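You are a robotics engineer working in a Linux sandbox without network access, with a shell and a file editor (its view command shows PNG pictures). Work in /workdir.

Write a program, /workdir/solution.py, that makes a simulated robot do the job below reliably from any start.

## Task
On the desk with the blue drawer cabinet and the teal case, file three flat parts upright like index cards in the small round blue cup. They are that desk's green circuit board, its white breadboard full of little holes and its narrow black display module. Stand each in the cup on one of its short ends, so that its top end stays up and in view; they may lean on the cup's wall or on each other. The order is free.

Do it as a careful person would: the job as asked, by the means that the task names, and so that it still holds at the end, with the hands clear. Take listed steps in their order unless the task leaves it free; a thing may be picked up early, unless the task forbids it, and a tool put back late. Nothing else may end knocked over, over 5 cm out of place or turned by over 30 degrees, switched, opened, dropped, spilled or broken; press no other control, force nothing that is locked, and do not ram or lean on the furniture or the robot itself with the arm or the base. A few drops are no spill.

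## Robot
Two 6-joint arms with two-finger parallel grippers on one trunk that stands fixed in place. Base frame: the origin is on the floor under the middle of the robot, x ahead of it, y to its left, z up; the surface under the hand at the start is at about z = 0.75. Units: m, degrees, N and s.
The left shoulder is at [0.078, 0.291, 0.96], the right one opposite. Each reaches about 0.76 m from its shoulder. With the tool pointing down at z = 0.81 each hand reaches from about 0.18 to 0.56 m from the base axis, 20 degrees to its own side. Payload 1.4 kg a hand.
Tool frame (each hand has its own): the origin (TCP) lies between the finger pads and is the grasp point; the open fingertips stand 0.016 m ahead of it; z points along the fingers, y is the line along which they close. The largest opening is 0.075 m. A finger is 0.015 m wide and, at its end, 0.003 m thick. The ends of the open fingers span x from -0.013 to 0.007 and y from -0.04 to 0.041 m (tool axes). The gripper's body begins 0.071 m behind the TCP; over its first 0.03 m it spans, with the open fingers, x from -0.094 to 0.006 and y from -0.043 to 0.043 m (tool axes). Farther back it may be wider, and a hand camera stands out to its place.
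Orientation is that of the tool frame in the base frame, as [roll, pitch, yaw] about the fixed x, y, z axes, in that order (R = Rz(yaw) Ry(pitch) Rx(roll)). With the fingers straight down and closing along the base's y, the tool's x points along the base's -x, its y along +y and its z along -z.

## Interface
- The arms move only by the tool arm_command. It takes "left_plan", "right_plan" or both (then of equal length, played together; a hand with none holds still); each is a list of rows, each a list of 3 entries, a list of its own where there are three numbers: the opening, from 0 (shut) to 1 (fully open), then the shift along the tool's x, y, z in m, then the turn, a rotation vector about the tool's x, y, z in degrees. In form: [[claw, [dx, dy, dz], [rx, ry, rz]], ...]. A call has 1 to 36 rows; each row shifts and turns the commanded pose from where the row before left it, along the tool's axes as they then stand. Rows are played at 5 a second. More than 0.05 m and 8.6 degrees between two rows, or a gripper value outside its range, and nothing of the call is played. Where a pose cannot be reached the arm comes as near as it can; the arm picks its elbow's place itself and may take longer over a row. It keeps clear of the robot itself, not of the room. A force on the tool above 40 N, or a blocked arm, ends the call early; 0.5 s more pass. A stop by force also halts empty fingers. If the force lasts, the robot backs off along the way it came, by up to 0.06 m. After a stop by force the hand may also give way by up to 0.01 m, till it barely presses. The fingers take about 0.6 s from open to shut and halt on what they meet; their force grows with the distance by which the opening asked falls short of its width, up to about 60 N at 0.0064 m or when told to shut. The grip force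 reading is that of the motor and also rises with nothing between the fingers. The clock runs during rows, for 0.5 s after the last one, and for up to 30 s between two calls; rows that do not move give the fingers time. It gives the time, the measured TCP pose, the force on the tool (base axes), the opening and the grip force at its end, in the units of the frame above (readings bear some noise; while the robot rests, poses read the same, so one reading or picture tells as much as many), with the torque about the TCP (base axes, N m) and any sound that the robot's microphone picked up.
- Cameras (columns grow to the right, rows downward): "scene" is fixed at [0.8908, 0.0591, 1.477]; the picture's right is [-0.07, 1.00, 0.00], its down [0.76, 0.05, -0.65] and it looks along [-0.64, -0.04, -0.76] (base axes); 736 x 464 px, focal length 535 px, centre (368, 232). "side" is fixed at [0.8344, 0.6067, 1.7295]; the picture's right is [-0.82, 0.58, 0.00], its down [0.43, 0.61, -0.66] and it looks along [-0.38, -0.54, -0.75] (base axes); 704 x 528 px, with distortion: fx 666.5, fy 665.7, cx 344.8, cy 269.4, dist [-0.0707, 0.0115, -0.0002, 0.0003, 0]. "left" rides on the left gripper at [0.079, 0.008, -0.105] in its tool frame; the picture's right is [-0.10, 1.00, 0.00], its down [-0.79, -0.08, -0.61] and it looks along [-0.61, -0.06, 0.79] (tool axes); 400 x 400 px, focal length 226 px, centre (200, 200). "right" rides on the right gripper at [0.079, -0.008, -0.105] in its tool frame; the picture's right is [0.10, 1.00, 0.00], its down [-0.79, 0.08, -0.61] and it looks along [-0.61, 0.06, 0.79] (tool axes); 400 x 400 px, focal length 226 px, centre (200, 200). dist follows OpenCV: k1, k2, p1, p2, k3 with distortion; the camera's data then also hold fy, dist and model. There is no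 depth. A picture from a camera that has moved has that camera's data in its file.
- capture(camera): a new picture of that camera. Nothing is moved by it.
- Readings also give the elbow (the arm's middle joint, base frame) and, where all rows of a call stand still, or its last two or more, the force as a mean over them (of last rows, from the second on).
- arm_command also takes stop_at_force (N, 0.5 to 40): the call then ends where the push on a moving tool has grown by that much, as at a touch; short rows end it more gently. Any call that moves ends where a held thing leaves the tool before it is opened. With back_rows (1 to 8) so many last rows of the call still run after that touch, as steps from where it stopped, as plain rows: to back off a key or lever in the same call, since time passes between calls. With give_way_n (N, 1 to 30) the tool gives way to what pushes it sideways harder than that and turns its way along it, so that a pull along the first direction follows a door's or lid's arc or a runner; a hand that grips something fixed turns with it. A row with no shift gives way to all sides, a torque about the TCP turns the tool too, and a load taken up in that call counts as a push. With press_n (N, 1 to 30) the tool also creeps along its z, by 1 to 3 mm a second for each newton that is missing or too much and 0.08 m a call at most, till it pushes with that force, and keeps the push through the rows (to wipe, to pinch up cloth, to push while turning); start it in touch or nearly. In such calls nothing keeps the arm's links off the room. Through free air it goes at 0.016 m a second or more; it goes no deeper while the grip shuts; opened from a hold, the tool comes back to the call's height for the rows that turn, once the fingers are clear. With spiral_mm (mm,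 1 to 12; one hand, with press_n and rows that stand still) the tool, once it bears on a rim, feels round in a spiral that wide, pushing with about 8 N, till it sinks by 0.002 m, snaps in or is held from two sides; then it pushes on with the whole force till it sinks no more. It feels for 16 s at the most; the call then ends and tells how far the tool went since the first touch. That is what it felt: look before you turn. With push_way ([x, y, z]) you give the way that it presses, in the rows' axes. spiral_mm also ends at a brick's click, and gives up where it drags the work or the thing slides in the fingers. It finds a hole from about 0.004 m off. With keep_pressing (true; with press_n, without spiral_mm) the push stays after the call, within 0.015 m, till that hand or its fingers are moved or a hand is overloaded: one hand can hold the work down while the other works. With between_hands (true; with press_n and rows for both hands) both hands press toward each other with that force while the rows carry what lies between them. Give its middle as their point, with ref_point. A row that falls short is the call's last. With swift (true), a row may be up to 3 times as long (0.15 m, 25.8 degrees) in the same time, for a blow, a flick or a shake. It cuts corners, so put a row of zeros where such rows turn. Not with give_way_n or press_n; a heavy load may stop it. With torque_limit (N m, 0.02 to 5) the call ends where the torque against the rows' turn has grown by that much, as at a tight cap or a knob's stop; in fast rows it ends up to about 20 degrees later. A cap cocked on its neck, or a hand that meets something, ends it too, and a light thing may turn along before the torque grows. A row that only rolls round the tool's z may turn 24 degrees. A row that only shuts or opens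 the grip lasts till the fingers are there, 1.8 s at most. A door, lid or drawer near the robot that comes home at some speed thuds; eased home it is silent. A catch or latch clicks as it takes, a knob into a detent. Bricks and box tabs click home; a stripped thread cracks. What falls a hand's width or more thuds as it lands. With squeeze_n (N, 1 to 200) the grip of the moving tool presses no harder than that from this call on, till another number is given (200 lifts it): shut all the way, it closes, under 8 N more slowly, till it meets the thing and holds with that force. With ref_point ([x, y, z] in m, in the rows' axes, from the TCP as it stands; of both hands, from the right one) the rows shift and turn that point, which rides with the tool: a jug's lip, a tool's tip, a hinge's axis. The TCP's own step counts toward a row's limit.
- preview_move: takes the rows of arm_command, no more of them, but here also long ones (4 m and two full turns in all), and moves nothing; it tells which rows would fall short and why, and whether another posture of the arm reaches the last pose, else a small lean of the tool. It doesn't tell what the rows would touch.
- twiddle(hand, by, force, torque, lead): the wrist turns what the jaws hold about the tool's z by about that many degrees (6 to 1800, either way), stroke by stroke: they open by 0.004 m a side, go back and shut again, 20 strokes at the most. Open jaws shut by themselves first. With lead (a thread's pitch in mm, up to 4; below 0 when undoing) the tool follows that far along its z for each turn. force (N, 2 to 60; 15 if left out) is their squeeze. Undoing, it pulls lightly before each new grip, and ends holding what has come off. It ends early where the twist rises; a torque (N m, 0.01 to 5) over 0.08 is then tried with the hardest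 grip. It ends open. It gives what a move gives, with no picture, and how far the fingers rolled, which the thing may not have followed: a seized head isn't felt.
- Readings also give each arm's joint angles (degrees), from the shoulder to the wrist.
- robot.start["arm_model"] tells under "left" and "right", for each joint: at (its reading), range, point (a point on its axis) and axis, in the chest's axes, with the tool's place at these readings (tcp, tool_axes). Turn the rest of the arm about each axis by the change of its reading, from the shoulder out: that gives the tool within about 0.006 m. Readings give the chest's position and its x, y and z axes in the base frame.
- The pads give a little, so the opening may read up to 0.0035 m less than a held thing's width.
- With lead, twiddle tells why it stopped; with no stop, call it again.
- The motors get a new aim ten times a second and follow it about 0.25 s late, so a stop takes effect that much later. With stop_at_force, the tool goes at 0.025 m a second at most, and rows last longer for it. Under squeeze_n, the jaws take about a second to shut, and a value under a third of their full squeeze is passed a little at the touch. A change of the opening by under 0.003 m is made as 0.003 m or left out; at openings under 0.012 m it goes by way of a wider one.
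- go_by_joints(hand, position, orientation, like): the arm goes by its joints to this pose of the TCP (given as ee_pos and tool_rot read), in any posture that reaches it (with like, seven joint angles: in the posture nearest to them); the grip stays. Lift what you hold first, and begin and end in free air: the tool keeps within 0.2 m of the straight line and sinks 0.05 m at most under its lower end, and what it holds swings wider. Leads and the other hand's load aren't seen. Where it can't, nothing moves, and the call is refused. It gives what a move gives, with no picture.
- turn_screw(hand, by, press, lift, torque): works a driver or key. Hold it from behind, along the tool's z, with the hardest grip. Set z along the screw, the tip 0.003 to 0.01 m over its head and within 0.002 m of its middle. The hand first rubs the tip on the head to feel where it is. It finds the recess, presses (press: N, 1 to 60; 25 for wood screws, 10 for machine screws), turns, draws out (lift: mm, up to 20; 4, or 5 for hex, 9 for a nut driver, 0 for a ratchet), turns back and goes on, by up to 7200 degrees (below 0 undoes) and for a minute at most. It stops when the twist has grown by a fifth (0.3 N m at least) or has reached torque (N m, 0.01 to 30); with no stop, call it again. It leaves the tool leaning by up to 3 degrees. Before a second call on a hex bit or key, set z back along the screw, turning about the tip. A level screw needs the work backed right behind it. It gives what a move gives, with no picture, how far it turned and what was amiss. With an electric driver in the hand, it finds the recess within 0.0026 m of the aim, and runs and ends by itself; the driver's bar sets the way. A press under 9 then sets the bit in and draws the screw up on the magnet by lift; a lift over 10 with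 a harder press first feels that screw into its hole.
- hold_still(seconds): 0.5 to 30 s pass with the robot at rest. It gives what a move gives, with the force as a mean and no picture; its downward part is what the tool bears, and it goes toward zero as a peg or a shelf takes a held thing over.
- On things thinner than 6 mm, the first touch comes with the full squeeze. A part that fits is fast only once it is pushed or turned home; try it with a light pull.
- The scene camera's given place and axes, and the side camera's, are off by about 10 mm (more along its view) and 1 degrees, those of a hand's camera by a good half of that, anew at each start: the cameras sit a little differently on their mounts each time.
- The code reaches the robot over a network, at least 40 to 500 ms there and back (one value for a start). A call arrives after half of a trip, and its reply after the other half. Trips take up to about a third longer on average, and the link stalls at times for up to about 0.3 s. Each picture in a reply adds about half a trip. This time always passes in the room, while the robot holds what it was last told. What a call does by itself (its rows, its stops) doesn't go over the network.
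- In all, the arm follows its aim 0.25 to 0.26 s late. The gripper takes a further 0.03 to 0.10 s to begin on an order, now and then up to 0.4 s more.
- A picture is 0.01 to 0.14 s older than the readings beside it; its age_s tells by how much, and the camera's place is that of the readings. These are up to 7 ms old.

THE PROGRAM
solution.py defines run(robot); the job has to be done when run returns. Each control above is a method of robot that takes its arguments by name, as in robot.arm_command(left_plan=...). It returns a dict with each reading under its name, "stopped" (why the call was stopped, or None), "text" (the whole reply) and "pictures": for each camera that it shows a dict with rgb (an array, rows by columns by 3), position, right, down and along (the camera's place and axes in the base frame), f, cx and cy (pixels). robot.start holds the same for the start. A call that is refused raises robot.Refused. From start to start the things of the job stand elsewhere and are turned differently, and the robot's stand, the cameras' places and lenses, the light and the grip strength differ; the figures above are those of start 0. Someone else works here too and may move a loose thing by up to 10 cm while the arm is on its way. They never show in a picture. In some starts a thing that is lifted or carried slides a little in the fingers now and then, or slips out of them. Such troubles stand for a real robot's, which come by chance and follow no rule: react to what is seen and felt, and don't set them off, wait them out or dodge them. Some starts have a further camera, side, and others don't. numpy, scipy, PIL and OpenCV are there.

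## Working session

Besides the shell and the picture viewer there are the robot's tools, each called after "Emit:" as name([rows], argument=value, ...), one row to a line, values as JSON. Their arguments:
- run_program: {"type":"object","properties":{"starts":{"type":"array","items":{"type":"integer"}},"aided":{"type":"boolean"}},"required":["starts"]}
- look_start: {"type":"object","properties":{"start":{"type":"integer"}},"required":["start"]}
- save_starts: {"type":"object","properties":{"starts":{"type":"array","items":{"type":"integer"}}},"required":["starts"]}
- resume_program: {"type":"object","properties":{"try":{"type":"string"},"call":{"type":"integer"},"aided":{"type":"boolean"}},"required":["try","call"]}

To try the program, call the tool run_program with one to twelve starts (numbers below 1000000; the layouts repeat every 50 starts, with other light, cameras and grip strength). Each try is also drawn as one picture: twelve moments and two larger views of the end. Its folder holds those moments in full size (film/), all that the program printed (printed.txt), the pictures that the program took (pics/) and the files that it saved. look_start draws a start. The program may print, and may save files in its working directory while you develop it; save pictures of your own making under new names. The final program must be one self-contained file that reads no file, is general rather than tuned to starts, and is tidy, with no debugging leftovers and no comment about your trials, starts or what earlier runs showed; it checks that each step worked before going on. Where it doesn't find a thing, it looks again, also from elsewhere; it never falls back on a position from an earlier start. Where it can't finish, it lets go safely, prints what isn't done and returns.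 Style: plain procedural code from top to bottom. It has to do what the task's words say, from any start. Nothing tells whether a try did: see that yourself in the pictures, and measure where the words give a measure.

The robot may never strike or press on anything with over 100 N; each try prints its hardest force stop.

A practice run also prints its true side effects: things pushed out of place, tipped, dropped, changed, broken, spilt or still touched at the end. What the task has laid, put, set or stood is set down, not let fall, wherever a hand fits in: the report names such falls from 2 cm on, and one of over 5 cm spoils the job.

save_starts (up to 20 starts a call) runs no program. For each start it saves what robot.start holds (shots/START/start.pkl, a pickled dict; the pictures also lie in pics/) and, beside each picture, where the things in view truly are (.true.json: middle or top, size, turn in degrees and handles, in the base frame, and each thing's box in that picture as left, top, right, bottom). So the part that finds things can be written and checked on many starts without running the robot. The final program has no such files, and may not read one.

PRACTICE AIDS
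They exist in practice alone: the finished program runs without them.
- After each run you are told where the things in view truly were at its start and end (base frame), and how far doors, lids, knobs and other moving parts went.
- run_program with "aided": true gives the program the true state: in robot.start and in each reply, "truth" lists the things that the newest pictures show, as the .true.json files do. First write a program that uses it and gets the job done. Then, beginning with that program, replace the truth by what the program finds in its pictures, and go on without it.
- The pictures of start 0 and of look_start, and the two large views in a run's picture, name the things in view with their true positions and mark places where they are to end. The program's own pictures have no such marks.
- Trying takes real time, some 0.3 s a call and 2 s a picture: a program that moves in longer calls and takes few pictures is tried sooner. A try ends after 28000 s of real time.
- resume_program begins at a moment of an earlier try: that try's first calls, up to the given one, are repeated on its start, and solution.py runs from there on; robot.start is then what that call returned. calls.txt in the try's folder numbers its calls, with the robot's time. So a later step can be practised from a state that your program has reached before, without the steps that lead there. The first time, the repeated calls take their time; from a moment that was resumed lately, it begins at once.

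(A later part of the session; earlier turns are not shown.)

```bash
cd /workdir; ls; cat build.sh; wc -l src/*
```

```text
build.sh
core.py
crops.py
dev.py
e1.py
e2.py
e3.py
e4.py
e5.py
e6.py
e7.py
ev1.py
ev2.py
ev3.py
kin0.py
ld.py
lib0.py
mont.py
o1.txt
o2.txt
obs.pkl
pics
ref_left.npy
ref_right.npy
runs
sh.py
shots
solution.py
src
start0
summ.py
t1.py
t2.py
t3.py
t4.py
t5.py
v
vis.py
#!/bin/bash
# build.sh [dev]
cd /workdir; cat src/[a-f]_*.py > core.py; cp core.py solution_build.py
if [ "$1" = dev ]; then cat core.py dev.py > solution.py; elif [ "$1" = final ]; then cp core.py solution.py; fi; rm solution_build.py
   82 src/a_head.py
  317 src/b_vision.py
  190 src/c_arm.py
  208 src/d_plan.py
  370 src/e_job.py
 1167 total
```

```bash
cd /workdir; cat src/a_head.py src/c_arm.py
```

```text
"""File the display module, the breadboard and the green circuit board upright in the blue cup.

A part is pinched across its width near one end, turned upright and lowered into the cup, the
first one at the far wall and each further one in front of the last. A part that lies where that
grip is out of reach is first moved to a better spot. The fixed cameras give rough places; the
hand camera guides every grip and every insertion.

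Poses are 4 x 4 matrices. A part's frame lies in the middle of its back, x along its length and z
out of its face. The cup's frame lies in the middle of its base.
"""
import cv2
import numpy as np
from scipy.ndimage import gaussian_filter1d
from scipy.spatial.transform import Rotation

DESK = 0.75
UP = np.array([0.0, 0.0, 1.0])


# ---------------------------------------------------------------- geometry

def turn(axis, degrees):
    c, s = np.cos(np.radians(degrees)), np.sin(np.radians(degrees))
    return np.array({"x": [[1, 0, 0], [0, c, -s], [0, s, c]],
                     "y": [[c, 0, s], [0, 1, 0], [-s, 0, c]],
                     "z": [[c, -s, 0], [s, c, 0], [0, 0, 1]]}[axis])


def pose_of(position=(0, 0, 0), rotation=np.eye(3)):
    pose = np.eye(4)
    pose[:3, :3], pose[:3, 3] = rotation, position
    return pose


def on_desk(position, yaw=0.0):
    return pose_of([position[0], position[1], DESK], turn("z", yaw))


def raised(pose, height):
    return pose_of(height * UP) @ pose


def inverse(pose):
    return pose_of(-pose[:3, :3].T @ pose[:3, 3], pose[:3, :3].T)


def carry(pose, points):
    return np.asarray(points) @ pose[:3, :3].T + pose[:3, 3]


def turn_between(a, b):
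    """The rotation vector (degrees, in a's axes) that turns pose a into pose b."""
    return Rotation.from_matrix(a[:3, :3].T @ b[:3, :3]).as_rotvec(degrees=True)


def distance(a, b):
    return float(np.linalg.norm(a[:3, 3] - b[:3, 3]))


def angle(a, b):
    return float(np.linalg.norm(turn_between(a, b)))


def heading_of(vector):
    return float(np.degrees(np.arctan2(vector[1], vector[0])))


def pointing(heading, tilt):
    """Tool rotation with the camera's side toward heading; tilt > 0 points the fingers that way."""
    return turn("z", heading) @ turn("y", -tilt) @ turn("x", 180)


def rectangle(length, width, z, y=0.0):
    x, w = length / 2, width / 2
    return np.array([[x, y + w, z], [-x, y + w, z], [-x, y - w, z], [x, y - w, z]])


def circle(radius, z, n=48):
    a = np.linspace(0, 2 * np.pi, n, endpoint=False)
    return np.column_stack([radius * np.cos(a), radius * np.sin(a), np.full(n, z)])


# ---------------------------------------------------------------- the arms

SIDES = {"right": -1.0, "left": 1.0}
JOINT_MIN = np.array([-148.0, -88.0, 14.0, -88.0, -88.0, -118.0])
JOINT_MAX = np.array([148.0, 118.0, 175.0, 88.0, 88.0, 118.0])
UPPER_ARM, FOREARM, WRIST_LINK, ELBOW_OFFSET = 0.264, 0.2522, 0.074, 13.76
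WRIST_TO_TOOL = np.array([0.044, 0.0, 0.1663])
TOOL_DOWN = np.diag([-1.0, 1.0, -1.0])
HAND_CAMERA = np.array([0.079, 0.0, -0.105])
CLEAR_HEIGHT = DESK + 0.11  # above everything near the work, the filed parts included


class Setback(Exception):
    """A step didn't work out; the job goes on with a fresh look."""


def arm_base(hand):
    return np.array([0.06, 0.3 * SIDES[hand], 0.96])


def bearing(hand, pose):
    return heading_of(pose[:3, 3] - arm_base(hand))


def solve_arm(hand, tool):
    """Joint angles for a tool pose, and the room left to the arm's limits (degrees; below 0 if beyond)."""
    wrist = carry(tool, -WRIST_TO_TOOL) - arm_base(hand)
    swing = heading_of(wrist)
    m = turn("z", -swing) @ tool[:3, :3] @ TOOL_DOWN
    pitch, sway, roll = np.arctan2([m[0, 2], -m[1, 2], m[1, 0]], [m[2, 2], np.hypot(m[1, 0], m[1, 1]), m[1, 1]])
    out = np.hypot(wrist[0], wrist[1]) - 0.02 + WRIST_LINK * np.sin(pitch)
    up = wrist[2] + WRIST_LINK * np.cos(pitch)
    span = np.hypot(out, up)
    bend = np.arccos(np.clip((span ** 2 - UPPER_ARM ** 2 - FOREARM ** 2) / (2 * UPPER_ARM * FOREARM), -1, 1))
    shoulder = np.arctan2(out, up) - np.arctan2(FOREARM * np.sin(bend), UPPER_ARM + FOREARM * np.cos(bend))
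    joints = np.degrees([0, shoulder, bend, np.pi + pitch - shoulder - bend, sway, roll])
    joints += [swing, 0, ELBOW_OFFSET, -ELBOW_OFFSET, 0, 0]
    stretch_left = (UPPER_ARM + FOREARM - span) / 0.003
    return joints, min((joints - JOINT_MIN).min(), (JOINT_MAX - joints).min(), stretch_left)


def spare(hand, tool):
    return solve_arm(hand, tool)[1]


def tool_at(hand, joints):
    swing, shoulder, elbow, wrist_pitch, sway, roll = joints
    pitch = shoulder + elbow + wrist_pitch - 180
    slopes = np.radians([shoulder, shoulder + elbow - ELBOW_OFFSET, pitch])
    links = np.array([UPPER_ARM, FOREARM, -WRIST_LINK])
    wrist = turn("z", swing) @ [0.02 + links @ np.sin(slopes), 0, links @ np.cos(slopes)] + arm_base(hand)
    rotation = turn("z", swing) @ turn("y", pitch) @ turn("x", sway) @ turn("z", roll) @ TOOL_DOWN
    return pose_of(wrist + rotation @ WRIST_TO_TOOL, rotation)


def hand_points(opening):
    """Points on the fingers, the gripper's body and its camera, in the tool frame."""
    points = []
    for z in (0.016, 0.005, -0.005, -0.02, -0.035, -0.05, -0.066):
        thickness = np.interp(-z, [-0.013, 0.014, 0.066], [0.003, 0.007, 0.027])
        for x in np.linspace(-0.004 - 0.85 * (0.016 - z), 0.007, 2 + int((0.016 - z) / 0.018)):
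            points += [[x, side * (opening / 2 + y), z] for side in (-1, 1) for y in (0, thickness)]
    points += [[x, y, z] for x in np.linspace(-0.094, 0.006, 6) for y in np.linspace(-0.043, 0.043, 5)
               for z in (-0.071, -0.1)]
    points += [HAND_CAMERA + [x, y, z] for x in (-0.012, 0.012) for y in (-0.02, 0.02) for z in (-0.02, 0.008)]
    return np.array(points)


def tool_pose(readings, hand):
    rotation = Rotation.from_euler("xyz", readings[hand + "_tool_rot"], degrees=True).as_matrix()
    return pose_of(readings[hand + "_ee_pos"], rotation)


def tool_now(rig, hand):
    return tool_pose(rig["readings"], hand)


def opening_now(rig, hand):
    return rig["readings"][hand + "_grip_width"]


def follow(rig, hand, path, rest=1, **options):
    """Play the path as steps from where the tool is, then stand for some rows."""
    last, rows = tool_now(rig, hand), []
    for pose in path:
        rows.append([rig["claw"][hand], (inverse(last) @ pose)[:3, 3].tolist(), turn_between(last, pose).tolist()])
        last = pose
    rows += [[rig["claw"][hand], [0, 0, 0], [0, 0, 0]]] * rest
    for first in range(0, len(rows), 36):
        try:
            reply = rig["robot"].arm_command(**{hand + "_plan": rows[first:first + 36]}, **options)
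        except rig["robot"].Refused as refusal:
            raise Setback(f"the {hand} arm refused a move: {refusal}") from refusal
        rig["readings"].update(reply)
        if reply["stopped"]:
            raise Setback(f"the {hand} arm was stopped: {reply['stopped']}")


def line(start, goal, step=0.02):
    count = int(np.ceil(max(distance(start, goal) / step, angle(start, goal) / 5, 1)))
    twist = turn_between(start, goal)
    return [pose_of(start[:3, 3] + (goal[:3, 3] - start[:3, 3]) * share,
                    start[:3, :3] @ Rotation.from_rotvec(twist * share, degrees=True).as_matrix())
            for share in np.arange(1, count + 1) / count]


def glide(rig, hand, goal, step=0.02):
    follow(rig, hand, line(tool_now(rig, hand), goal, step))


def settle(rig, hand, goal, tries=4):
    """Go to a nearby pose, making up for the soft joints until the readings agree with it."""
    if spare(hand, goal) < -1:
        raise Setback("it is out of reach")
    heights = []
    for _ in range(tries):
        tool = tool_now(rig, hand)
        if distance(tool, goal) < 0.0012 and angle(tool, goal) < 0.6:
            break
        heights.append(tool[2, 3] - goal[2, 3])
        if len(heights) > 2 and min(heights[-3:]) > 0.009:
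            raise Setback("something is in the hand's way")
        glide(rig, hand, goal, 0.012)


def touch_down(rig, hand, goal, beyond):
    """Lower the tool to the goal and on, in small steps, until something bears it. Gives its height over the goal."""
    glide(rig, hand, raised(goal, 0.005), 0.005)
    height, stalls = tool_now(rig, hand)[2, 3] - goal[2, 3], 0
    for _ in range(20):
        glide(rig, hand, raised(goal, height - 0.004))
        before, height = height, tool_now(rig, hand)[2, 3] - goal[2, 3]
        stalls = stalls + 1 if before - height < 0.001 else 0
        if stalls > (height > 0.002):
            return height
        if height < -beyond:
            break
    raise Setback("nothing bears the hand where something should")


def set_fingers(rig, hand, opening, **options):
    rig["claw"][hand] = min(opening / FULL_OPENING, 1.0)
    follow(rig, hand, [], rest=7 if options else 4, **options)


def joint_path(hand, postures):
    """Tool poses through these postures, close enough together to be rows."""
    spans = [max(np.abs(b - a).sum() / 7.5, np.abs(b - a)[:3].sum() / 3.3) for a, b in zip(postures, postures[1:])]
    marks = np.concatenate([[0], np.cumsum(spans) + 1e-6 * np.arange(1, len(postures))])
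    return [tool_at(hand, [np.interp(mark, marks, joint) for joint in np.transpose(postures)])
            for mark in np.linspace(0, marks[-1], 2 + int(marks[-1]))[1:]]


def travel(rig, hand, goal, load=None, heights=None):
    """Go to a far pose by the joints, with the hand and its load kept above what lies on the way."""
    points = hand_points(FULL_OPENING) if load is None else np.vstack([hand_points(FULL_OPENING), load])
    if heights is not None:
        heights = cv2.dilate(heights, np.ones((31, 31)))

    def too_low(joints):
        placed = carry(tool_at(hand, joints), points)
        return (placed[:, 2] < (CLEAR_HEIGHT if heights is None else DESK + 0.03 + heights_under(heights, placed))).any()

    start, end = solve_arm(hand, tool_now(rig, hand))[0], solve_arm(hand, goal)[0]
    postures = [start]
    for share in np.linspace(0, 1, 2 + int(np.abs(end - start).max() / 8)):
        joints = start + (end - start) * share
        while too_low(joints):
            joints[1] -= 0.5
        postures.append(joints)
    follow(rig, hand, joint_path(hand, postures + [end]))


def rise(rig, hand, height):
    """Lift the tool straight up, as far as the arm can."""
    start = tool_now(rig, hand)
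    lifts = [lift for lift in np.arange(height, 0, -0.01) if spare(hand, raised(start, lift)) > 0]
    if lifts:
        settle(rig, hand, raised(start, lifts[0]), tries=2)


def park(rig, hand):
    """Draw the arm up and back, out of the cameras' and the other arm's way."""
    parked = np.array([-25 * SIDES[hand], -35, 95, 75, 0, 0])
    if distance(tool_now(rig, hand), tool_at(hand, parked)) > 0.05:
        drawn_in = np.array([solve_arm(hand, tool_now(rig, hand))[0][0], *parked[1:]])
        travel(rig, hand, tool_at(hand, drawn_in))
        travel(rig, hand, tool_at(hand, parked))
```

```bash
cd /workdir; cat src/d_plan.py
```

```text
# ---------------------------------------------------------------- choosing the next step

FINGER_TIPS = np.array([[-0.004, 0.0, 0.016], [0.007, 0.0, 0.0165]])
FILING_TILTS = {14: 0.0, 10: 0.15, 19: 0.2, 5: 0.5, 0: 1.5}  # of the fingers toward the part's free end, with their costs
LEAN = 16.0  # of a part away from the hand as it is let go
HOVER = 0.04
LEFT_BOUND = 0.08  # wrists keep to the right of this if they can: things on the next desk overhang
HOPELESS = 50.0


def map_cells(points):
    middle, half = np.array(WORK_AREA)
    return ((np.asarray(points)[..., :2] - middle + half) / MAP_CELL)[..., ::-1]


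def paint(heights, points, height, border):
    corners = [cv2.convexHull(map_cells(points).round().astype(np.int32))]
    cv2.fillPoly(heights, corners, height)
    cv2.polylines(heights, corners, True, height, 1 + 2 * int(border / MAP_CELL))


def height_map(view, things, name):
    """What the hand has to keep clear of while it deals with the named part."""
    heights, eye = clutter_map(view), view["camera"][:3, 3]
    solids = {other: carry(pose, CUP["outlines"][0][0] if other == "cup" else box_corners(other))
              for other, pose in things.items()}
    for other, points in solids.items():
        cast = eye + (points - eye) * ((DESK - eye[2]) / (points[:, 2:] - eye[2]))
        paint(heights, cast, 0.0 if other == name else 0.002, 0.008)
    without_slivers = cv2.morphologyEx(heights, cv2.MORPH_OPEN, np.ones((6, 6)))
    heights = cv2.dilate(np.maximum(without_slivers, np.minimum(heights, 0.0015)), np.ones((3, 3)))
    for other, points in solids.items():
        if other != name:
            paint(heights, points, *((0.09, 0.01) if other == "cup" else (0.012, 0.004)))
    return heights


def heights_under(heights, points):
    return sample(heights, map_cells(points)[None])[0]


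def opening_for(name):
    return min(PARTS[name]["size"][1] + 0.02, FULL_OPENING)


def hand_cost(hand, tool, points, heights):
    """How awkward a tool pose is: 0 if it is easy to reach and clear of everything, about 1 per cm of overlap."""
    room = min(spare(hand, tool), spare(hand, raised(tool, HOVER)))
    if room < 1:
        return HOPELESS
    placed = carry(tool, points)
    allowance = 0.1 * np.linalg.norm(points - FINGER_TIPS[0], axis=1) * (points[:, 2] < -0.03)
    overlap = heights_under(heights, placed) + allowance - (placed[:, 2] - DESK)
    return 100 * max(overlap.max(), 0) + 0.3 * max(6 - room, 0) + 8 * max(carry(tool, -WRIST_TO_TOOL)[1] - LEFT_BOUND, 0)


def room_cost(name, pose, heights):
    """How much lies on and around the spot where the part is to go."""
    length, width, _ = PARTS[name]["size"]
    spot = desk_grid(((0, 0), (length / 2 + 0.02, width / 2 + 0.02)), 0.006).reshape(-1, 3)
    return 2000 * heights_under(heights, carry(pose, spot)).mean()


def tool_on_tips(point, rotation):
    """The tool pose whose lowest fingertip corner is at this point."""
    tips = FINGER_TIPS @ rotation.T
    return pose_of(point - tips[np.argmin(tips[:, 2])], rotation)


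def both_ways(grips):
    return [(cost, pose_of(rotation=turn("z", flip)) @ grip) for cost, grip in grips for flip in (0, 180)]


def end_grip(name, tilt):
    """The tool pose, in the part's frame, that pinches it across its width at its -x end."""
    inset = 0.004 if name == "circuit board" else 0.007
    return tool_on_tips([inset - PARTS[name]["size"][0] / 2, 0, 0], pointing(0, tilt))


MOVING_GRIPS = both_ways([(0.012 * abs(tilt) + 15 * abs(along), tool_on_tips([along, 0, 0], pointing(0, tilt)))
                          for along in (0, 0.02, -0.02) for tilt in (0, 15, -15, -28, -38)])


def grip_choices(hand, name, pose, heights, grips):
    """Those of the grips that this hand can take on the part as it lies, as (cost, grip), the best first."""
    points = hand_points(opening_for(name))
    choices = [(cost + hand_cost(hand, pose @ grip, points, heights), grip) for cost, grip in grips]
    return sorted([choice for choice in choices if choice[0] < HOPELESS], key=lambda choice: choice[0])


def filing_choices(cup, name, pose, heights):
    grips = both_ways([(FILING_TILTS[tilt], end_grip(name, tilt)) for tilt in cup["tilts"]])
    return grip_choices(cup["hand"], name, pose, heights, grips)


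def best_cost(choices):
    return choices[0][0] if choices else HOPELESS


def good_spots(cup, name, pose, heights):
    """Other free poses on the desk from which the part can be filed, as (cost, pose), the best first."""
    spots, base = [], arm_base(cup["hand"])
    for point in desk_grid(WORK_AREA, 0.025).reshape(-1, 3):
        reach, way = np.linalg.norm((point - base)[:2]), np.linalg.norm(point - pose[:3, 3])
        if 0.3 < reach < 0.56 and way < 0.35 and heights_under(heights, [point])[0] < 0.003:
            for askew in (-30, 0, 30):
                spot = on_desk(point, heading_of(point - base) + 90 + askew)
                if way > 0.03 or abs(spot[:3, 0] @ pose[:3, 1]) > 0.35:
                    spots.append((room_cost(name, spot, heights) + way + 8 * max(reach - 0.44, 0), spot))
    spots = [(cost + best_cost(filing_choices(cup, name, spot, heights)), spot)
             for cost, spot in sorted(spots, key=lambda spot: spot[0])[:60]]
    return sorted(spots, key=lambda spot: spot[0])[:30]


def moves(hand, name, pose, heights, spots):
    """Ways to pick the part up and lay it down on one of the spots."""
    points = hand_points(opening_for(name))
    for grip_cost, grip in grip_choices(hand, name, pose, heights, MOVING_GRIPS)[:8]:
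        options = []
        for spot_cost, spot in spots:
            for target in (spot, spot @ pose_of(rotation=turn("z", 180))):
                cost = spot_cost + hand_cost(hand, target @ grip, points, heights) + 0.003 * angle(pose, target)
                options.append(dict(kind="move", hand=hand, grip=grip, target=target, cost=1.5 + grip_cost + cost))
        yield from sorted(options, key=lambda option: option["cost"])[:1]


def drags(hand, cup, name, pose, heights):
    """Ways to draw the part nearer with the shut fingers pressed on its face."""
    points, outward = hand_points(0.0), bearing(hand, pose)
    targets = []
    for askew in (0, 30, -30, 60, -60):
        blocked = 0.0
        for length in (0.03, 0.06, 0.09, 0.12, 0.15):
            target = pose_of(turn("z", outward + askew) @ [-length, 0, 0]) @ pose
            blocked = max(blocked, room_cost(name, target, heights) * (0.3 if length < 0.05 else 0.6))
            then = min(best_cost(filing_choices(cup, name, target, heights)),
                       1.5 + best_cost(grip_choices(hand, name, target, heights, MOVING_GRIPS)), 8 - 20 * length)
            targets.append((blocked + then + 2 * length, target))
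    targets = sorted(targets, key=lambda target: target[0])[:6]
    half = np.array(PARTS[name]["size"]) / 2 - 0.011
    nearest = np.clip(carry(inverse(pose), arm_base(hand)), -half, half)
    for share in (0.0, 0.5, 1.0):
        point = carry(pose, [share * nearest[0], share * nearest[1], PARTS[name]["face"]])
        for lean, roll in [(0, 0), (20, 0), (35, 0)] + [(lean, roll) for lean in (25, 40, 50, 56) for roll in (90, -90)]:
            tool = tool_on_tips(point, turn("z", outward) @ turn("y", -lean) @ turn("z", roll) @ TOOL_DOWN)
            start_cost = hand_cost(hand, tool, points, heights) + 0.01 * lean + 0.5 * share
            if start_cost < HOPELESS:
                grip = inverse(pose) @ tool
                costs = [cost + max(hand_cost(hand, on_way @ grip, points, heights) for on_way in line(pose, target, 0.04))
                         for cost, target in targets]
                yield dict(kind="drag", hand=hand, grip=grip, target=targets[np.argmin(costs)][1],
                           cost=2 + start_cost + min(costs))


def choose_step(cup, name, pose, heights, tried):
    """The best next step for this part: to file it, or first to move or drag it. Steps tried before count as worse."""
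    def burden(step):
        tool = pose @ step["grip"]
        alike = [old["tool"] for old in tried if old["kind"] == step["kind"]]
        repeats = sum(distance(old, tool) < 0.02 and angle(old, tool) < 12 for old in alike)
        detours = 0 if step["kind"] == "file" else len(alike)
        return step["cost"] + 0.7 * repeats + 0.3 * detours + 2.5 * (step["hand"] == "left" != cup["hand"])

    steps = [dict(kind="file", hand=cup["hand"], grip=grip, cost=cost)
             for cost, grip in filing_choices(cup, name, pose, heights)]
    if not any(burden(step) < 1.5 for step in steps):
        spots = good_spots(cup, name, pose, heights)
        for hand in SIDES:
            steps += moves(hand, name, pose, heights, spots)
    if not any(burden(step) < 2.5 for step in steps):
        for hand in SIDES:
            steps += drags(hand, cup, name, pose, heights)
    steps = [step for step in steps if step["cost"] < HOPELESS]
    if not steps:
        raise Setback("no hand can get at it")
    step = min(steps, key=burden)
    return dict(step, tool=pose @ step["grip"])


def slot_pose(name, filed):
    """The part's place in the cup's frame: leaning toward +x, just short of the wall and of the filed parts."""
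    length, width, _ = PARTS[name]["size"]
    rotation = turn("y", 90 + LEAN) @ turn("x", 180)
    back = rotation @ -UP
    rim = [np.sqrt(CUP_BORE ** 2 - (width / 2) ** 2), 0, CUP_HEIGHT]
    behind = np.vstack([rim] + [carry(pose, box_corners(other)) for other, pose in filed.items()])
    foot = ((behind @ back).min() - 0.0015 - CUP_FLOOR * back[2]) / back[0]
    return pose_of([foot, 0, CUP_FLOOR], rotation) @ pose_of([-length / 2, 0, 0])


def choose_filing(cup_pose, heights):
    """The hand that files the parts, the heading in which they are to lean, and the grip tilts that reach there."""
    name, points, choices = "display module", hand_points(0.05), []
    for hand in SIDES:
        for askew in (0, 12, -12, 24, -24, 36, -36):
            way = bearing(hand, cup_pose) + askew
            slot = on_desk(cup_pose[:2, 3], way) @ slot_pose(name, {})
            costs = {tilt: cost + hand_cost(hand, slot @ end_grip(name, tilt), points, heights)
                     for tilt, cost in FILING_TILTS.items()}
            least = min(costs.values())
            choices.append((least + 0.01 * abs(askew) + 1.5 * (hand == "left"), hand, way,
                            [tilt for tilt in costs if costs[tilt] < least + 0.4]))
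    cost, hand, way, tilts = min(choices)
    if cost >= HOPELESS:
        raise Setback("the cup is out of reach")
    return dict(hand=hand, way=way, tilts=tilts)
```

```bash
cd /workdir; cat src/e_job.py
```

```text
# ---------------------------------------------------------------- looking

def make_rig(robot):
    """Everything that the steps share: the robot, its last readings and what is known of its cameras."""
    start = robot.start
    rig = dict(robot=robot, readings=dict(start), claw=dict.fromkeys(SIDES, 1.0), held=None, doubts=[], last_seen={},
               fixed_cameras=[camera for camera in ("scene", "side") if camera in start["pictures"]],
               drift={}, mount={}, fingers={})
    for hand in SIDES:
        view = seen_from(make_view(start["pictures"][hand]), tool_pose(start, hand))
        rig["mount"][hand] = view["camera"]
        fingers, clarity = fit_fingers(view, opening_now(rig, hand))
        rig["fingers"][hand] = (fingers, clarity) if clarity > 0.3 else (np.eye(4), 0.3)
    return rig


def capture(rig, camera):
    return make_view(rig["robot"].capture(camera=camera)["pictures"][camera])


def hand_view(rig, hand):
    """A hand camera's picture, with the camera placed by where it sees the fingers, and those masked."""
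    view = capture(rig, hand)
    tool, opening = view["camera"] @ inverse(rig["mount"][hand]), opening_now(rig, hand)
    if rig["held"] is None and opening > 0.05 and rig["fingers"][hand][1] < 0.7:
        fit = fit_fingers(seen_from(view, tool), opening)
        rig["fingers"][hand] = max(rig["fingers"][hand], fit, key=lambda fit: fit[1])
    view["camera"] = tool @ inverse(rig["fingers"][hand][0]) @ rig["mount"][hand]
    one, other = [project(view, carry(tool, line)) for line in finger_lines(opening)]
    body = [[-50, other[0, 1]], [-50, 450], [450, 450], [450, one[-1, 1]]]
    return dict(hiding(view, np.vstack([other[::-1], body, one[::-1]])), tool=tool)


def aimed_at(point, rotation, standoff):
    """The tool pose with this rotation whose camera has the point in the clear part of its picture."""
    return pose_of(point - rotation @ (HAND_CAMERA + turn("y", -15) @ [0, 0, standoff]), rotation)


def lookout(hand, pose, heading, standoff):
    """A tool pose that looks down at a place on the desk, leaning outward as far as the reach demands."""
    outward = turn("z", bearing(hand, pose))
    poses = [aimed_at(pose[:3, 3], outward @ turn("y", -lean) @ outward.T @ pointing(heading, 8), standoff)
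             for lean in range(0, 56, 5)]
    return max(poses, key=lambda tool: min(spare(hand, tool), 2))


def search_views(rig):
    """Views of the desk, as (source, view): the fixed cameras first, then the hand cameras from several places."""
    for camera in rig["fixed_cameras"]:
        yield camera, capture(rig, camera)
    for hand, places in (("right", [(0.45, 0.0), (0.62, -0.05), (0.35, -0.12), (0.33, 0.08), (0.58, 0.1)]),
                         ("left", [(0.42, -0.03), (0.6, -0.08)])):
        rig["claw"][hand] = 1.0
        for place in map(on_desk, places):
            travel(rig, hand, lookout(hand, place, bearing(hand, place) + 180, 0.38))
            yield hand, hand_view(rig, hand)
        park(rig, hand)


def laid_flat(view, pose):
    """The pose moved along the camera's ray to the nominal desk, where the map is."""
    eye = view["camera"][:3, 3]
    return on_desk(eye + (pose[:3, 3] - eye) * (DESK - eye[2]) / (pose[2, 3] - eye[2]), heading_of(pose[:3, 0]))


def survey(rig, name, others):
    """Find a thing and map its surroundings. Gives the camera used, the thing's pose and the height map."""
    for hand in SIDES:
        park(rig, hand)
    best = (LIKELY, None, None, None)
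    for source, view in search_views(rig):
        view["camera"] = pose_of(rig["drift"].get(source, np.zeros(3))) @ view["camera"]
        for certainty, pose in sightings(view, name, WORK_AREA):
            pose = laid_flat(view, pose)
            certainty *= 0.7 ** sum(thing == name and distance(pose, old) < 0.04 for thing, old in rig["doubts"])
            best = max(best, (certainty, source, view, pose), key=lambda sighting: sighting[0])
        if best[0] > SURE:
            break
    for hand in SIDES:
        park(rig, hand)
    _, source, view, pose = best
    if view is None:
        raise Setback(f"the {name} is nowhere to be seen")
    things = {name: pose}
    for other in others:
        found = sightings(view, other, WORK_AREA, lifts=(0.0,))
        if found and found[0][0] > SURE:
            things[other] = laid_flat(view, found[0][1])
    return source, pose, height_map(view, things, name)


def check_map(rig, hand, source, mapped, seen, leeway):
    """Bring the map into line with what a hand camera sees. A plan made far off the mark has to be made anew."""
    shift = (seen[:3, 3] - mapped[:3, 3]) * [1, 1, 0]
    turned = abs(heading_of((inverse(mapped) @ seen)[:3, 0])) > 15
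    if np.linalg.norm(shift) < 0.07 and not turned:
        rig["drift"][source] = rig["drift"].get(source, 0) + shift
    seen_there_before = distance(seen, rig["last_seen"].get(hand, np.eye(4))) < 0.015
    rig["last_seen"][hand] = seen
    if turned or (np.linalg.norm(shift) > leeway and not seen_there_before):
        raise Setback("things lie elsewhere than on the map")


def find_part(view, name, expected, half, lifts=(0.0, 0.015, -0.015)):
    """The part near the expected pose and turned the same way round, as (certainty, pose)."""
    found = sightings(view, name, ((0, 0), (half, half)), expected @ inverse(on_desk((0, 0))), lifts)
    certainty, pose = found[0] if found else (0.0, expected)
    return certainty, pose if pose[:3, 0] @ expected[:3, 0] > 0 else pose @ pose_of(rotation=turn("z", 180))


def is_gripped(rig, hand, name):
    return abs(opening_now(rig, hand) - PARTS[name]["size"][1]) < 0.005


def check_hold(rig, view):
    """Measure anew how the part sits between the fingers; it may have slid or swung about them."""
    held = rig["held"]
    name = held["name"]
    if not is_gripped(rig, held["hand"], name):
        raise Setback("it isn't between the fingers")
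    tips = view["tool"] @ pose_of(FINGER_TIPS.mean(0))
    fits = []
    for swing in (0, -15, 15, -30, 30, -45):
        guess = tips @ pose_of(rotation=turn("y", swing)) @ inverse(tips) @ view["tool"] @ held["pose"]
        for start in (find_part(view, name, guess, 0.06, (0.0,))[1], guess):
            pose, support = fit_pose(*appearance(view, name, guess), guess, (0.01, 0.003, 0.005, 3, 8, 4), start)
            if np.abs(carry(inverse(pose), tips[:3, 3])[1:]).max() < 0.012:
                fits.append((support, pose))
        if any(support > 0.65 for support, _ in fits):
            break
    support, pose = max(fits, key=lambda fit: fit[0], default=(0.0, None))
    if support < 0.45:
        raise Setback("it doesn't sit in the fingers as it should")
    held["pose"] = inverse(view["tool"]) @ pose


def load_points(rig):
    return None if rig["held"] is None else carry(rig["held"]["pose"], box_corners(rig["held"]["name"]))


def past_load(rig, view):
    """The view with the held part masked."""
    return view if rig["held"] is None else hiding_solid(view, carry(view["tool"], load_points(rig)))


def cup_views(rig, cup):
    """Look at the cup from the filing side, from one place after another. Gives each view that shows it, and its pose."""
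    hand, way = cup["hand"], cup["way"]
    rig["claw"][hand] = 1.0
    for aside, back in ((0, 0.2), (25, 0.22), (-25, 0.22), (0, 0.3)):
        eye = on_desk(cup["pose"][:2, 3], way) @ [-back, 0, 0.7 * back, 1]
        rotation = pointing(way + 180 + aside, -50)
        tool = pose_of(eye[:3] - rotation @ HAND_CAMERA, rotation)
        if spare(hand, tool) > 1:
            travel(rig, hand, tool)
            view = hand_view(rig, hand)
            found = sightings(view, "cup", (cup["pose"][:2, 3], (0.15, 0.15)))
            if found and found[0][0] > LIKELY + 0.05:
                yield view, found[0][1] @ pose_of(rotation=turn("z", way - heading_of(found[0][1][:3, 0])))


def locate_cup(rig, cup):
    """Find the cup and settle by which hand and from which side it is to be filled."""
    source, mapped, heights = survey(rig, "cup", [name for name in PARTS if name not in cup["filed"]])
    if not cup["filed"]:
        cup.update(choose_filing(mapped, heights))
    cup["pose"] = mapped = on_desk(mapped[:2, 3], cup["way"])
    for _, cup["pose"] in cup_views(rig, cup):
        check_map(rig, cup["hand"], source, mapped, cup["pose"], 0.015)
        cup["located"] = True
        return
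    rig["doubts"].append(("cup", mapped))
    raise Setback("the cup isn't where it seemed to be")


def track_cup(rig, cup, view):
    """Correct the cup's pose from a close view. Tells whether the view bears it out."""
    view, fits = past_load(rig, view), []
    for shift in ((0, 0, 0), (0, 0.009, 0), (0, -0.009, 0), (0.009, 0, 0), (-0.009, 0, 0)):
        fits.append(fit_pose(view, CUP, cup["pose"], (0.006, 0.006, 0.003, 1, 1, 0.01), cup["pose"] @ pose_of(shift)))
        if fits[-1][1] > 0.7:
            break
    pose, support = max(fits, key=lambda fit: fit[1])
    if support > 0.3:
        cup["pose"] = pose
    return support > 0.3


def shows_in_cup(view, cup_pose, name, slot):
    """Whether the part's top end shows in the cup, about where it was put."""
    view = hiding_cup_wall(view, cup_pose)
    guesses = [cup_pose @ slot @ pose_of(rotation=turn("y", -lean)) for lean in (2, 8, -4)]
    return any(fit_pose(view, PARTS[name], guess, (0.003, 0.005, 0.005, 6, 4, 4))[1] > 0.45 for guess in guesses)


# ---------------------------------------------------------------- handling a part

# Stops on the way into the cup: how far short of its place and how high over it the part is, and the leeway there.
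WAY_IN = [(0.055, 0.072, 0.015), (0, 0.064, 0.005), (0, 0.046, 0.005), (0, 0.028, 0.004), (0, 0.012, 0.003)]


def reach_part(rig, name, step, source, mapped):
    """Bring the fingers over the part, guided by the hand camera. Gives the part's pose."""
    hand, grip = step["hand"], step["grip"]
    rig["claw"][hand] = 1.0
    for standoff in (0.28, 0.38):
        travel(rig, hand, lookout(hand, mapped, heading_of(step["tool"][:3, 0]), standoff))
        certainty, part = find_part(hand_view(rig, hand), name, mapped, 0.6 * standoff)
        if certainty > LIKELY:
            break
    else:
        rig["doubts"].append((name, mapped))
        raise Setback("it isn't where it seemed to be")
    check_map(rig, hand, source, mapped, part, 0.025)
    return pose_of(part[:3, 3], turn("z", heading_of(part[:3, 0])))


def come_down(rig, name, step, part):
    """Lower the fingers till they touch, looking and correcting on the way. Gives the part's pose."""
    hand, grip = step["hand"], step["grip"]
    rig["claw"][hand] = 0.0 if step["kind"] == "drag" else opening_for(name) / FULL_OPENING
    travel(rig, hand, raised(part @ grip, HOVER))
    for height in (HOVER, 0.018, 0.018, 0.018):
        settle(rig, hand, part @ raised(grip, height))
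        view = hand_view(rig, hand)
        certainty, seen = find_part(view, name, part, 0.09)
        if certainty < LIKELY or distance(seen, part) > 0.025:
            raise Setback("it is no longer where it was")
        part, goal = seen, seen @ raised(grip, height)
        if height < HOVER and distance(view["tool"], goal) < 0.003 and angle(view["tool"], goal) < 1.5:
            break
    touch_down(rig, hand, part @ grip, 0.02)
    return part


def pick_up(rig, name, step, part):
    hand = step["hand"]
    view = hand_view(rig, hand)
    certainty, part = find_part(view, name, part, 0.06)
    miss = (inverse(part) @ view["tool"] @ inverse(step["grip"]))[:3, 3]
    if certainty < LIKELY or abs(miss[0]) > 0.006 or abs(miss[1]) > 0.009 or miss[2] > 0.005:
        raise Setback("the fingers didn't come down beside it")
    set_fingers(rig, hand, 0.0, squeeze_n=40)
    if not is_gripped(rig, hand, name):
        raise Setback("the fingers didn't close on it")
    rig["held"] = dict(name=name, hand=hand, pose=inverse(step["grip"]) @ pose_of([-miss[0], 0, 0]), home=part)
    rise(rig, hand, 0.03)
    check_hold(rig, hand_view(rig, hand))


def let_go(rig, hand, name):
    glide(rig, hand, raised(tool_now(rig, hand), 0.004))
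    set_fingers(rig, hand, PARTS[name]["size"][1] + 0.012)
    rig["held"] = None


def lay_down(rig, target, heights):
    """Carry the held part to a pose on the desk and set it down there."""
    held = rig["held"]
    hand = held["hand"]
    travel(rig, hand, raised(target @ inverse(held["pose"]), 0.03), load_points(rig), heights)
    check_hold(rig, hand_view(rig, hand))
    goal = target @ inverse(held["pose"])
    settle(rig, hand, raised(goal, 0.022), tries=2)
    touch_down(rig, hand, raised(goal, 0.004), 0.035)
    let_go(rig, hand, held["name"])
    rise(rig, hand, HOVER)


def drag(rig, hand, shift):
    """Press on the part with the shut fingers and draw it along."""
    goal = tool_now(rig, hand)[:2, 3] + shift[:2]
    glide(rig, hand, raised(tool_now(rig, hand), -0.008))
    for _ in range(2):
        tool = tool_now(rig, hand)
        glide(rig, hand, pose_of([*(goal - tool[:2, 3]), 0]) @ tool, 0.008)
    rise(rig, hand, HOVER)


def file_part(rig, cup, heights):
    """Stand the held part in the cup, in front of those that are there."""
    held = rig["held"]
    name, hand = held["name"], held["hand"]
    if held["pose"][0, 0] < 0:
        held.update({key: held[key] @ pose_of(rotation=turn("z", 180)) for key in ("pose", "home")})
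    slot = slot_pose(name, cup["filed"])

    def tool_for(back, up):
        return cup["pose"] @ pose_of([-back, 0, up]) @ slot @ inverse(held["pose"])

    travel(rig, hand, tool_for(*WAY_IN[0][:2]), load_points(rig), heights)
    for back, up, leeway in WAY_IN:
        for _ in range(3):
            settle(rig, hand, tool_for(back, up), tries=2 if back else 4)
            view = hand_view(rig, hand)
            if up > CUP_HEIGHT:
                check_hold(rig, view)
            if not track_cup(rig, cup, view) and (back or up < CUP_HEIGHT):
                cup["located"] = False
                raise Setback("the cup is no longer where it was")
            if distance(view["tool"], tool_for(back, up)) < leeway:
                break
    if touch_down(rig, hand, tool_for(0, 0), 0.02) > 0.008:
        raise Setback("it doesn't go down to the cup's floor")
    let_go(rig, hand, name)
    glide(rig, hand, raised(tool_now(rig, hand), 0.025), 0.008)
    glide(rig, hand, raised(tool_now(rig, hand) @ pose_of([0, 0, -0.06]), 0.01), 0.012)
    view = hand_view(rig, hand)
    if not (track_cup(rig, cup, view) and shows_in_cup(view, cup["pose"], name, slot)
            or any(shows_in_cup(view, pose, name, slot) for view, pose in cup_views(rig, cup))):
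        raise Setback("it isn't to be seen in the cup")
    cup["filed"][name] = slot


def recover(rig):
    """After a setback: lay down what is still held, and draw the hands up."""
    held = rig["held"]
    if held is not None and is_gripped(rig, held["hand"], held["name"]):
        rise(rig, held["hand"], 0.08)
        lay_down(rig, held["home"], None)
    rig["held"] = None
    for hand in SIDES:
        if tool_now(rig, hand)[2, 3] < CLEAR_HEIGHT:
            set_fingers(rig, hand, opening_now(rig, hand) + 0.012)
            rise(rig, hand, HOVER)


# ---------------------------------------------------------------- the job

def advance(rig, cup, name, tried):
    """Take the next step with this part: drag it nearer, move it to a better spot, or file it."""
    others = ["cup"] + [other for other in PARTS if other != name and other not in cup["filed"]]
    source, mapped, heights = survey(rig, name, others)
    step = choose_step(cup, name, mapped, heights, tried)
    part = reach_part(rig, name, step, source, mapped)
    tried.append(step)
    part = come_down(rig, name, step, part)
    if step["kind"] == "drag":
        drag(rig, step["hand"], step["target"][:3, 3] - mapped[:3, 3])
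        return
    pick_up(rig, name, step, part)
    if step["kind"] == "move":
        lay_down(rig, pose_of(part[:3, 3] - mapped[:3, 3]) @ step["target"], heights)
    else:
        file_part(rig, cup, heights)


def run(robot):
    rig = make_rig(robot)
    cup = dict(located=False, filed={})
    unsettled = False
    for name in PARTS:
        tried = []
        for _ in range(10):
            try:
                if unsettled:
                    recover(rig)
                unsettled = False
                if not cup["located"]:
                    locate_cup(rig, cup)
                advance(rig, cup, name, tried)
            except Setback as setback:
                print(f"{name}: {setback}")
                unsettled = True
            if name in cup["filed"]:
                break
    recover(rig)
    for hand in SIDES:
        park(rig, hand)
    print("not filed:", [name for name in PARTS if name not in cup["filed"]])
```

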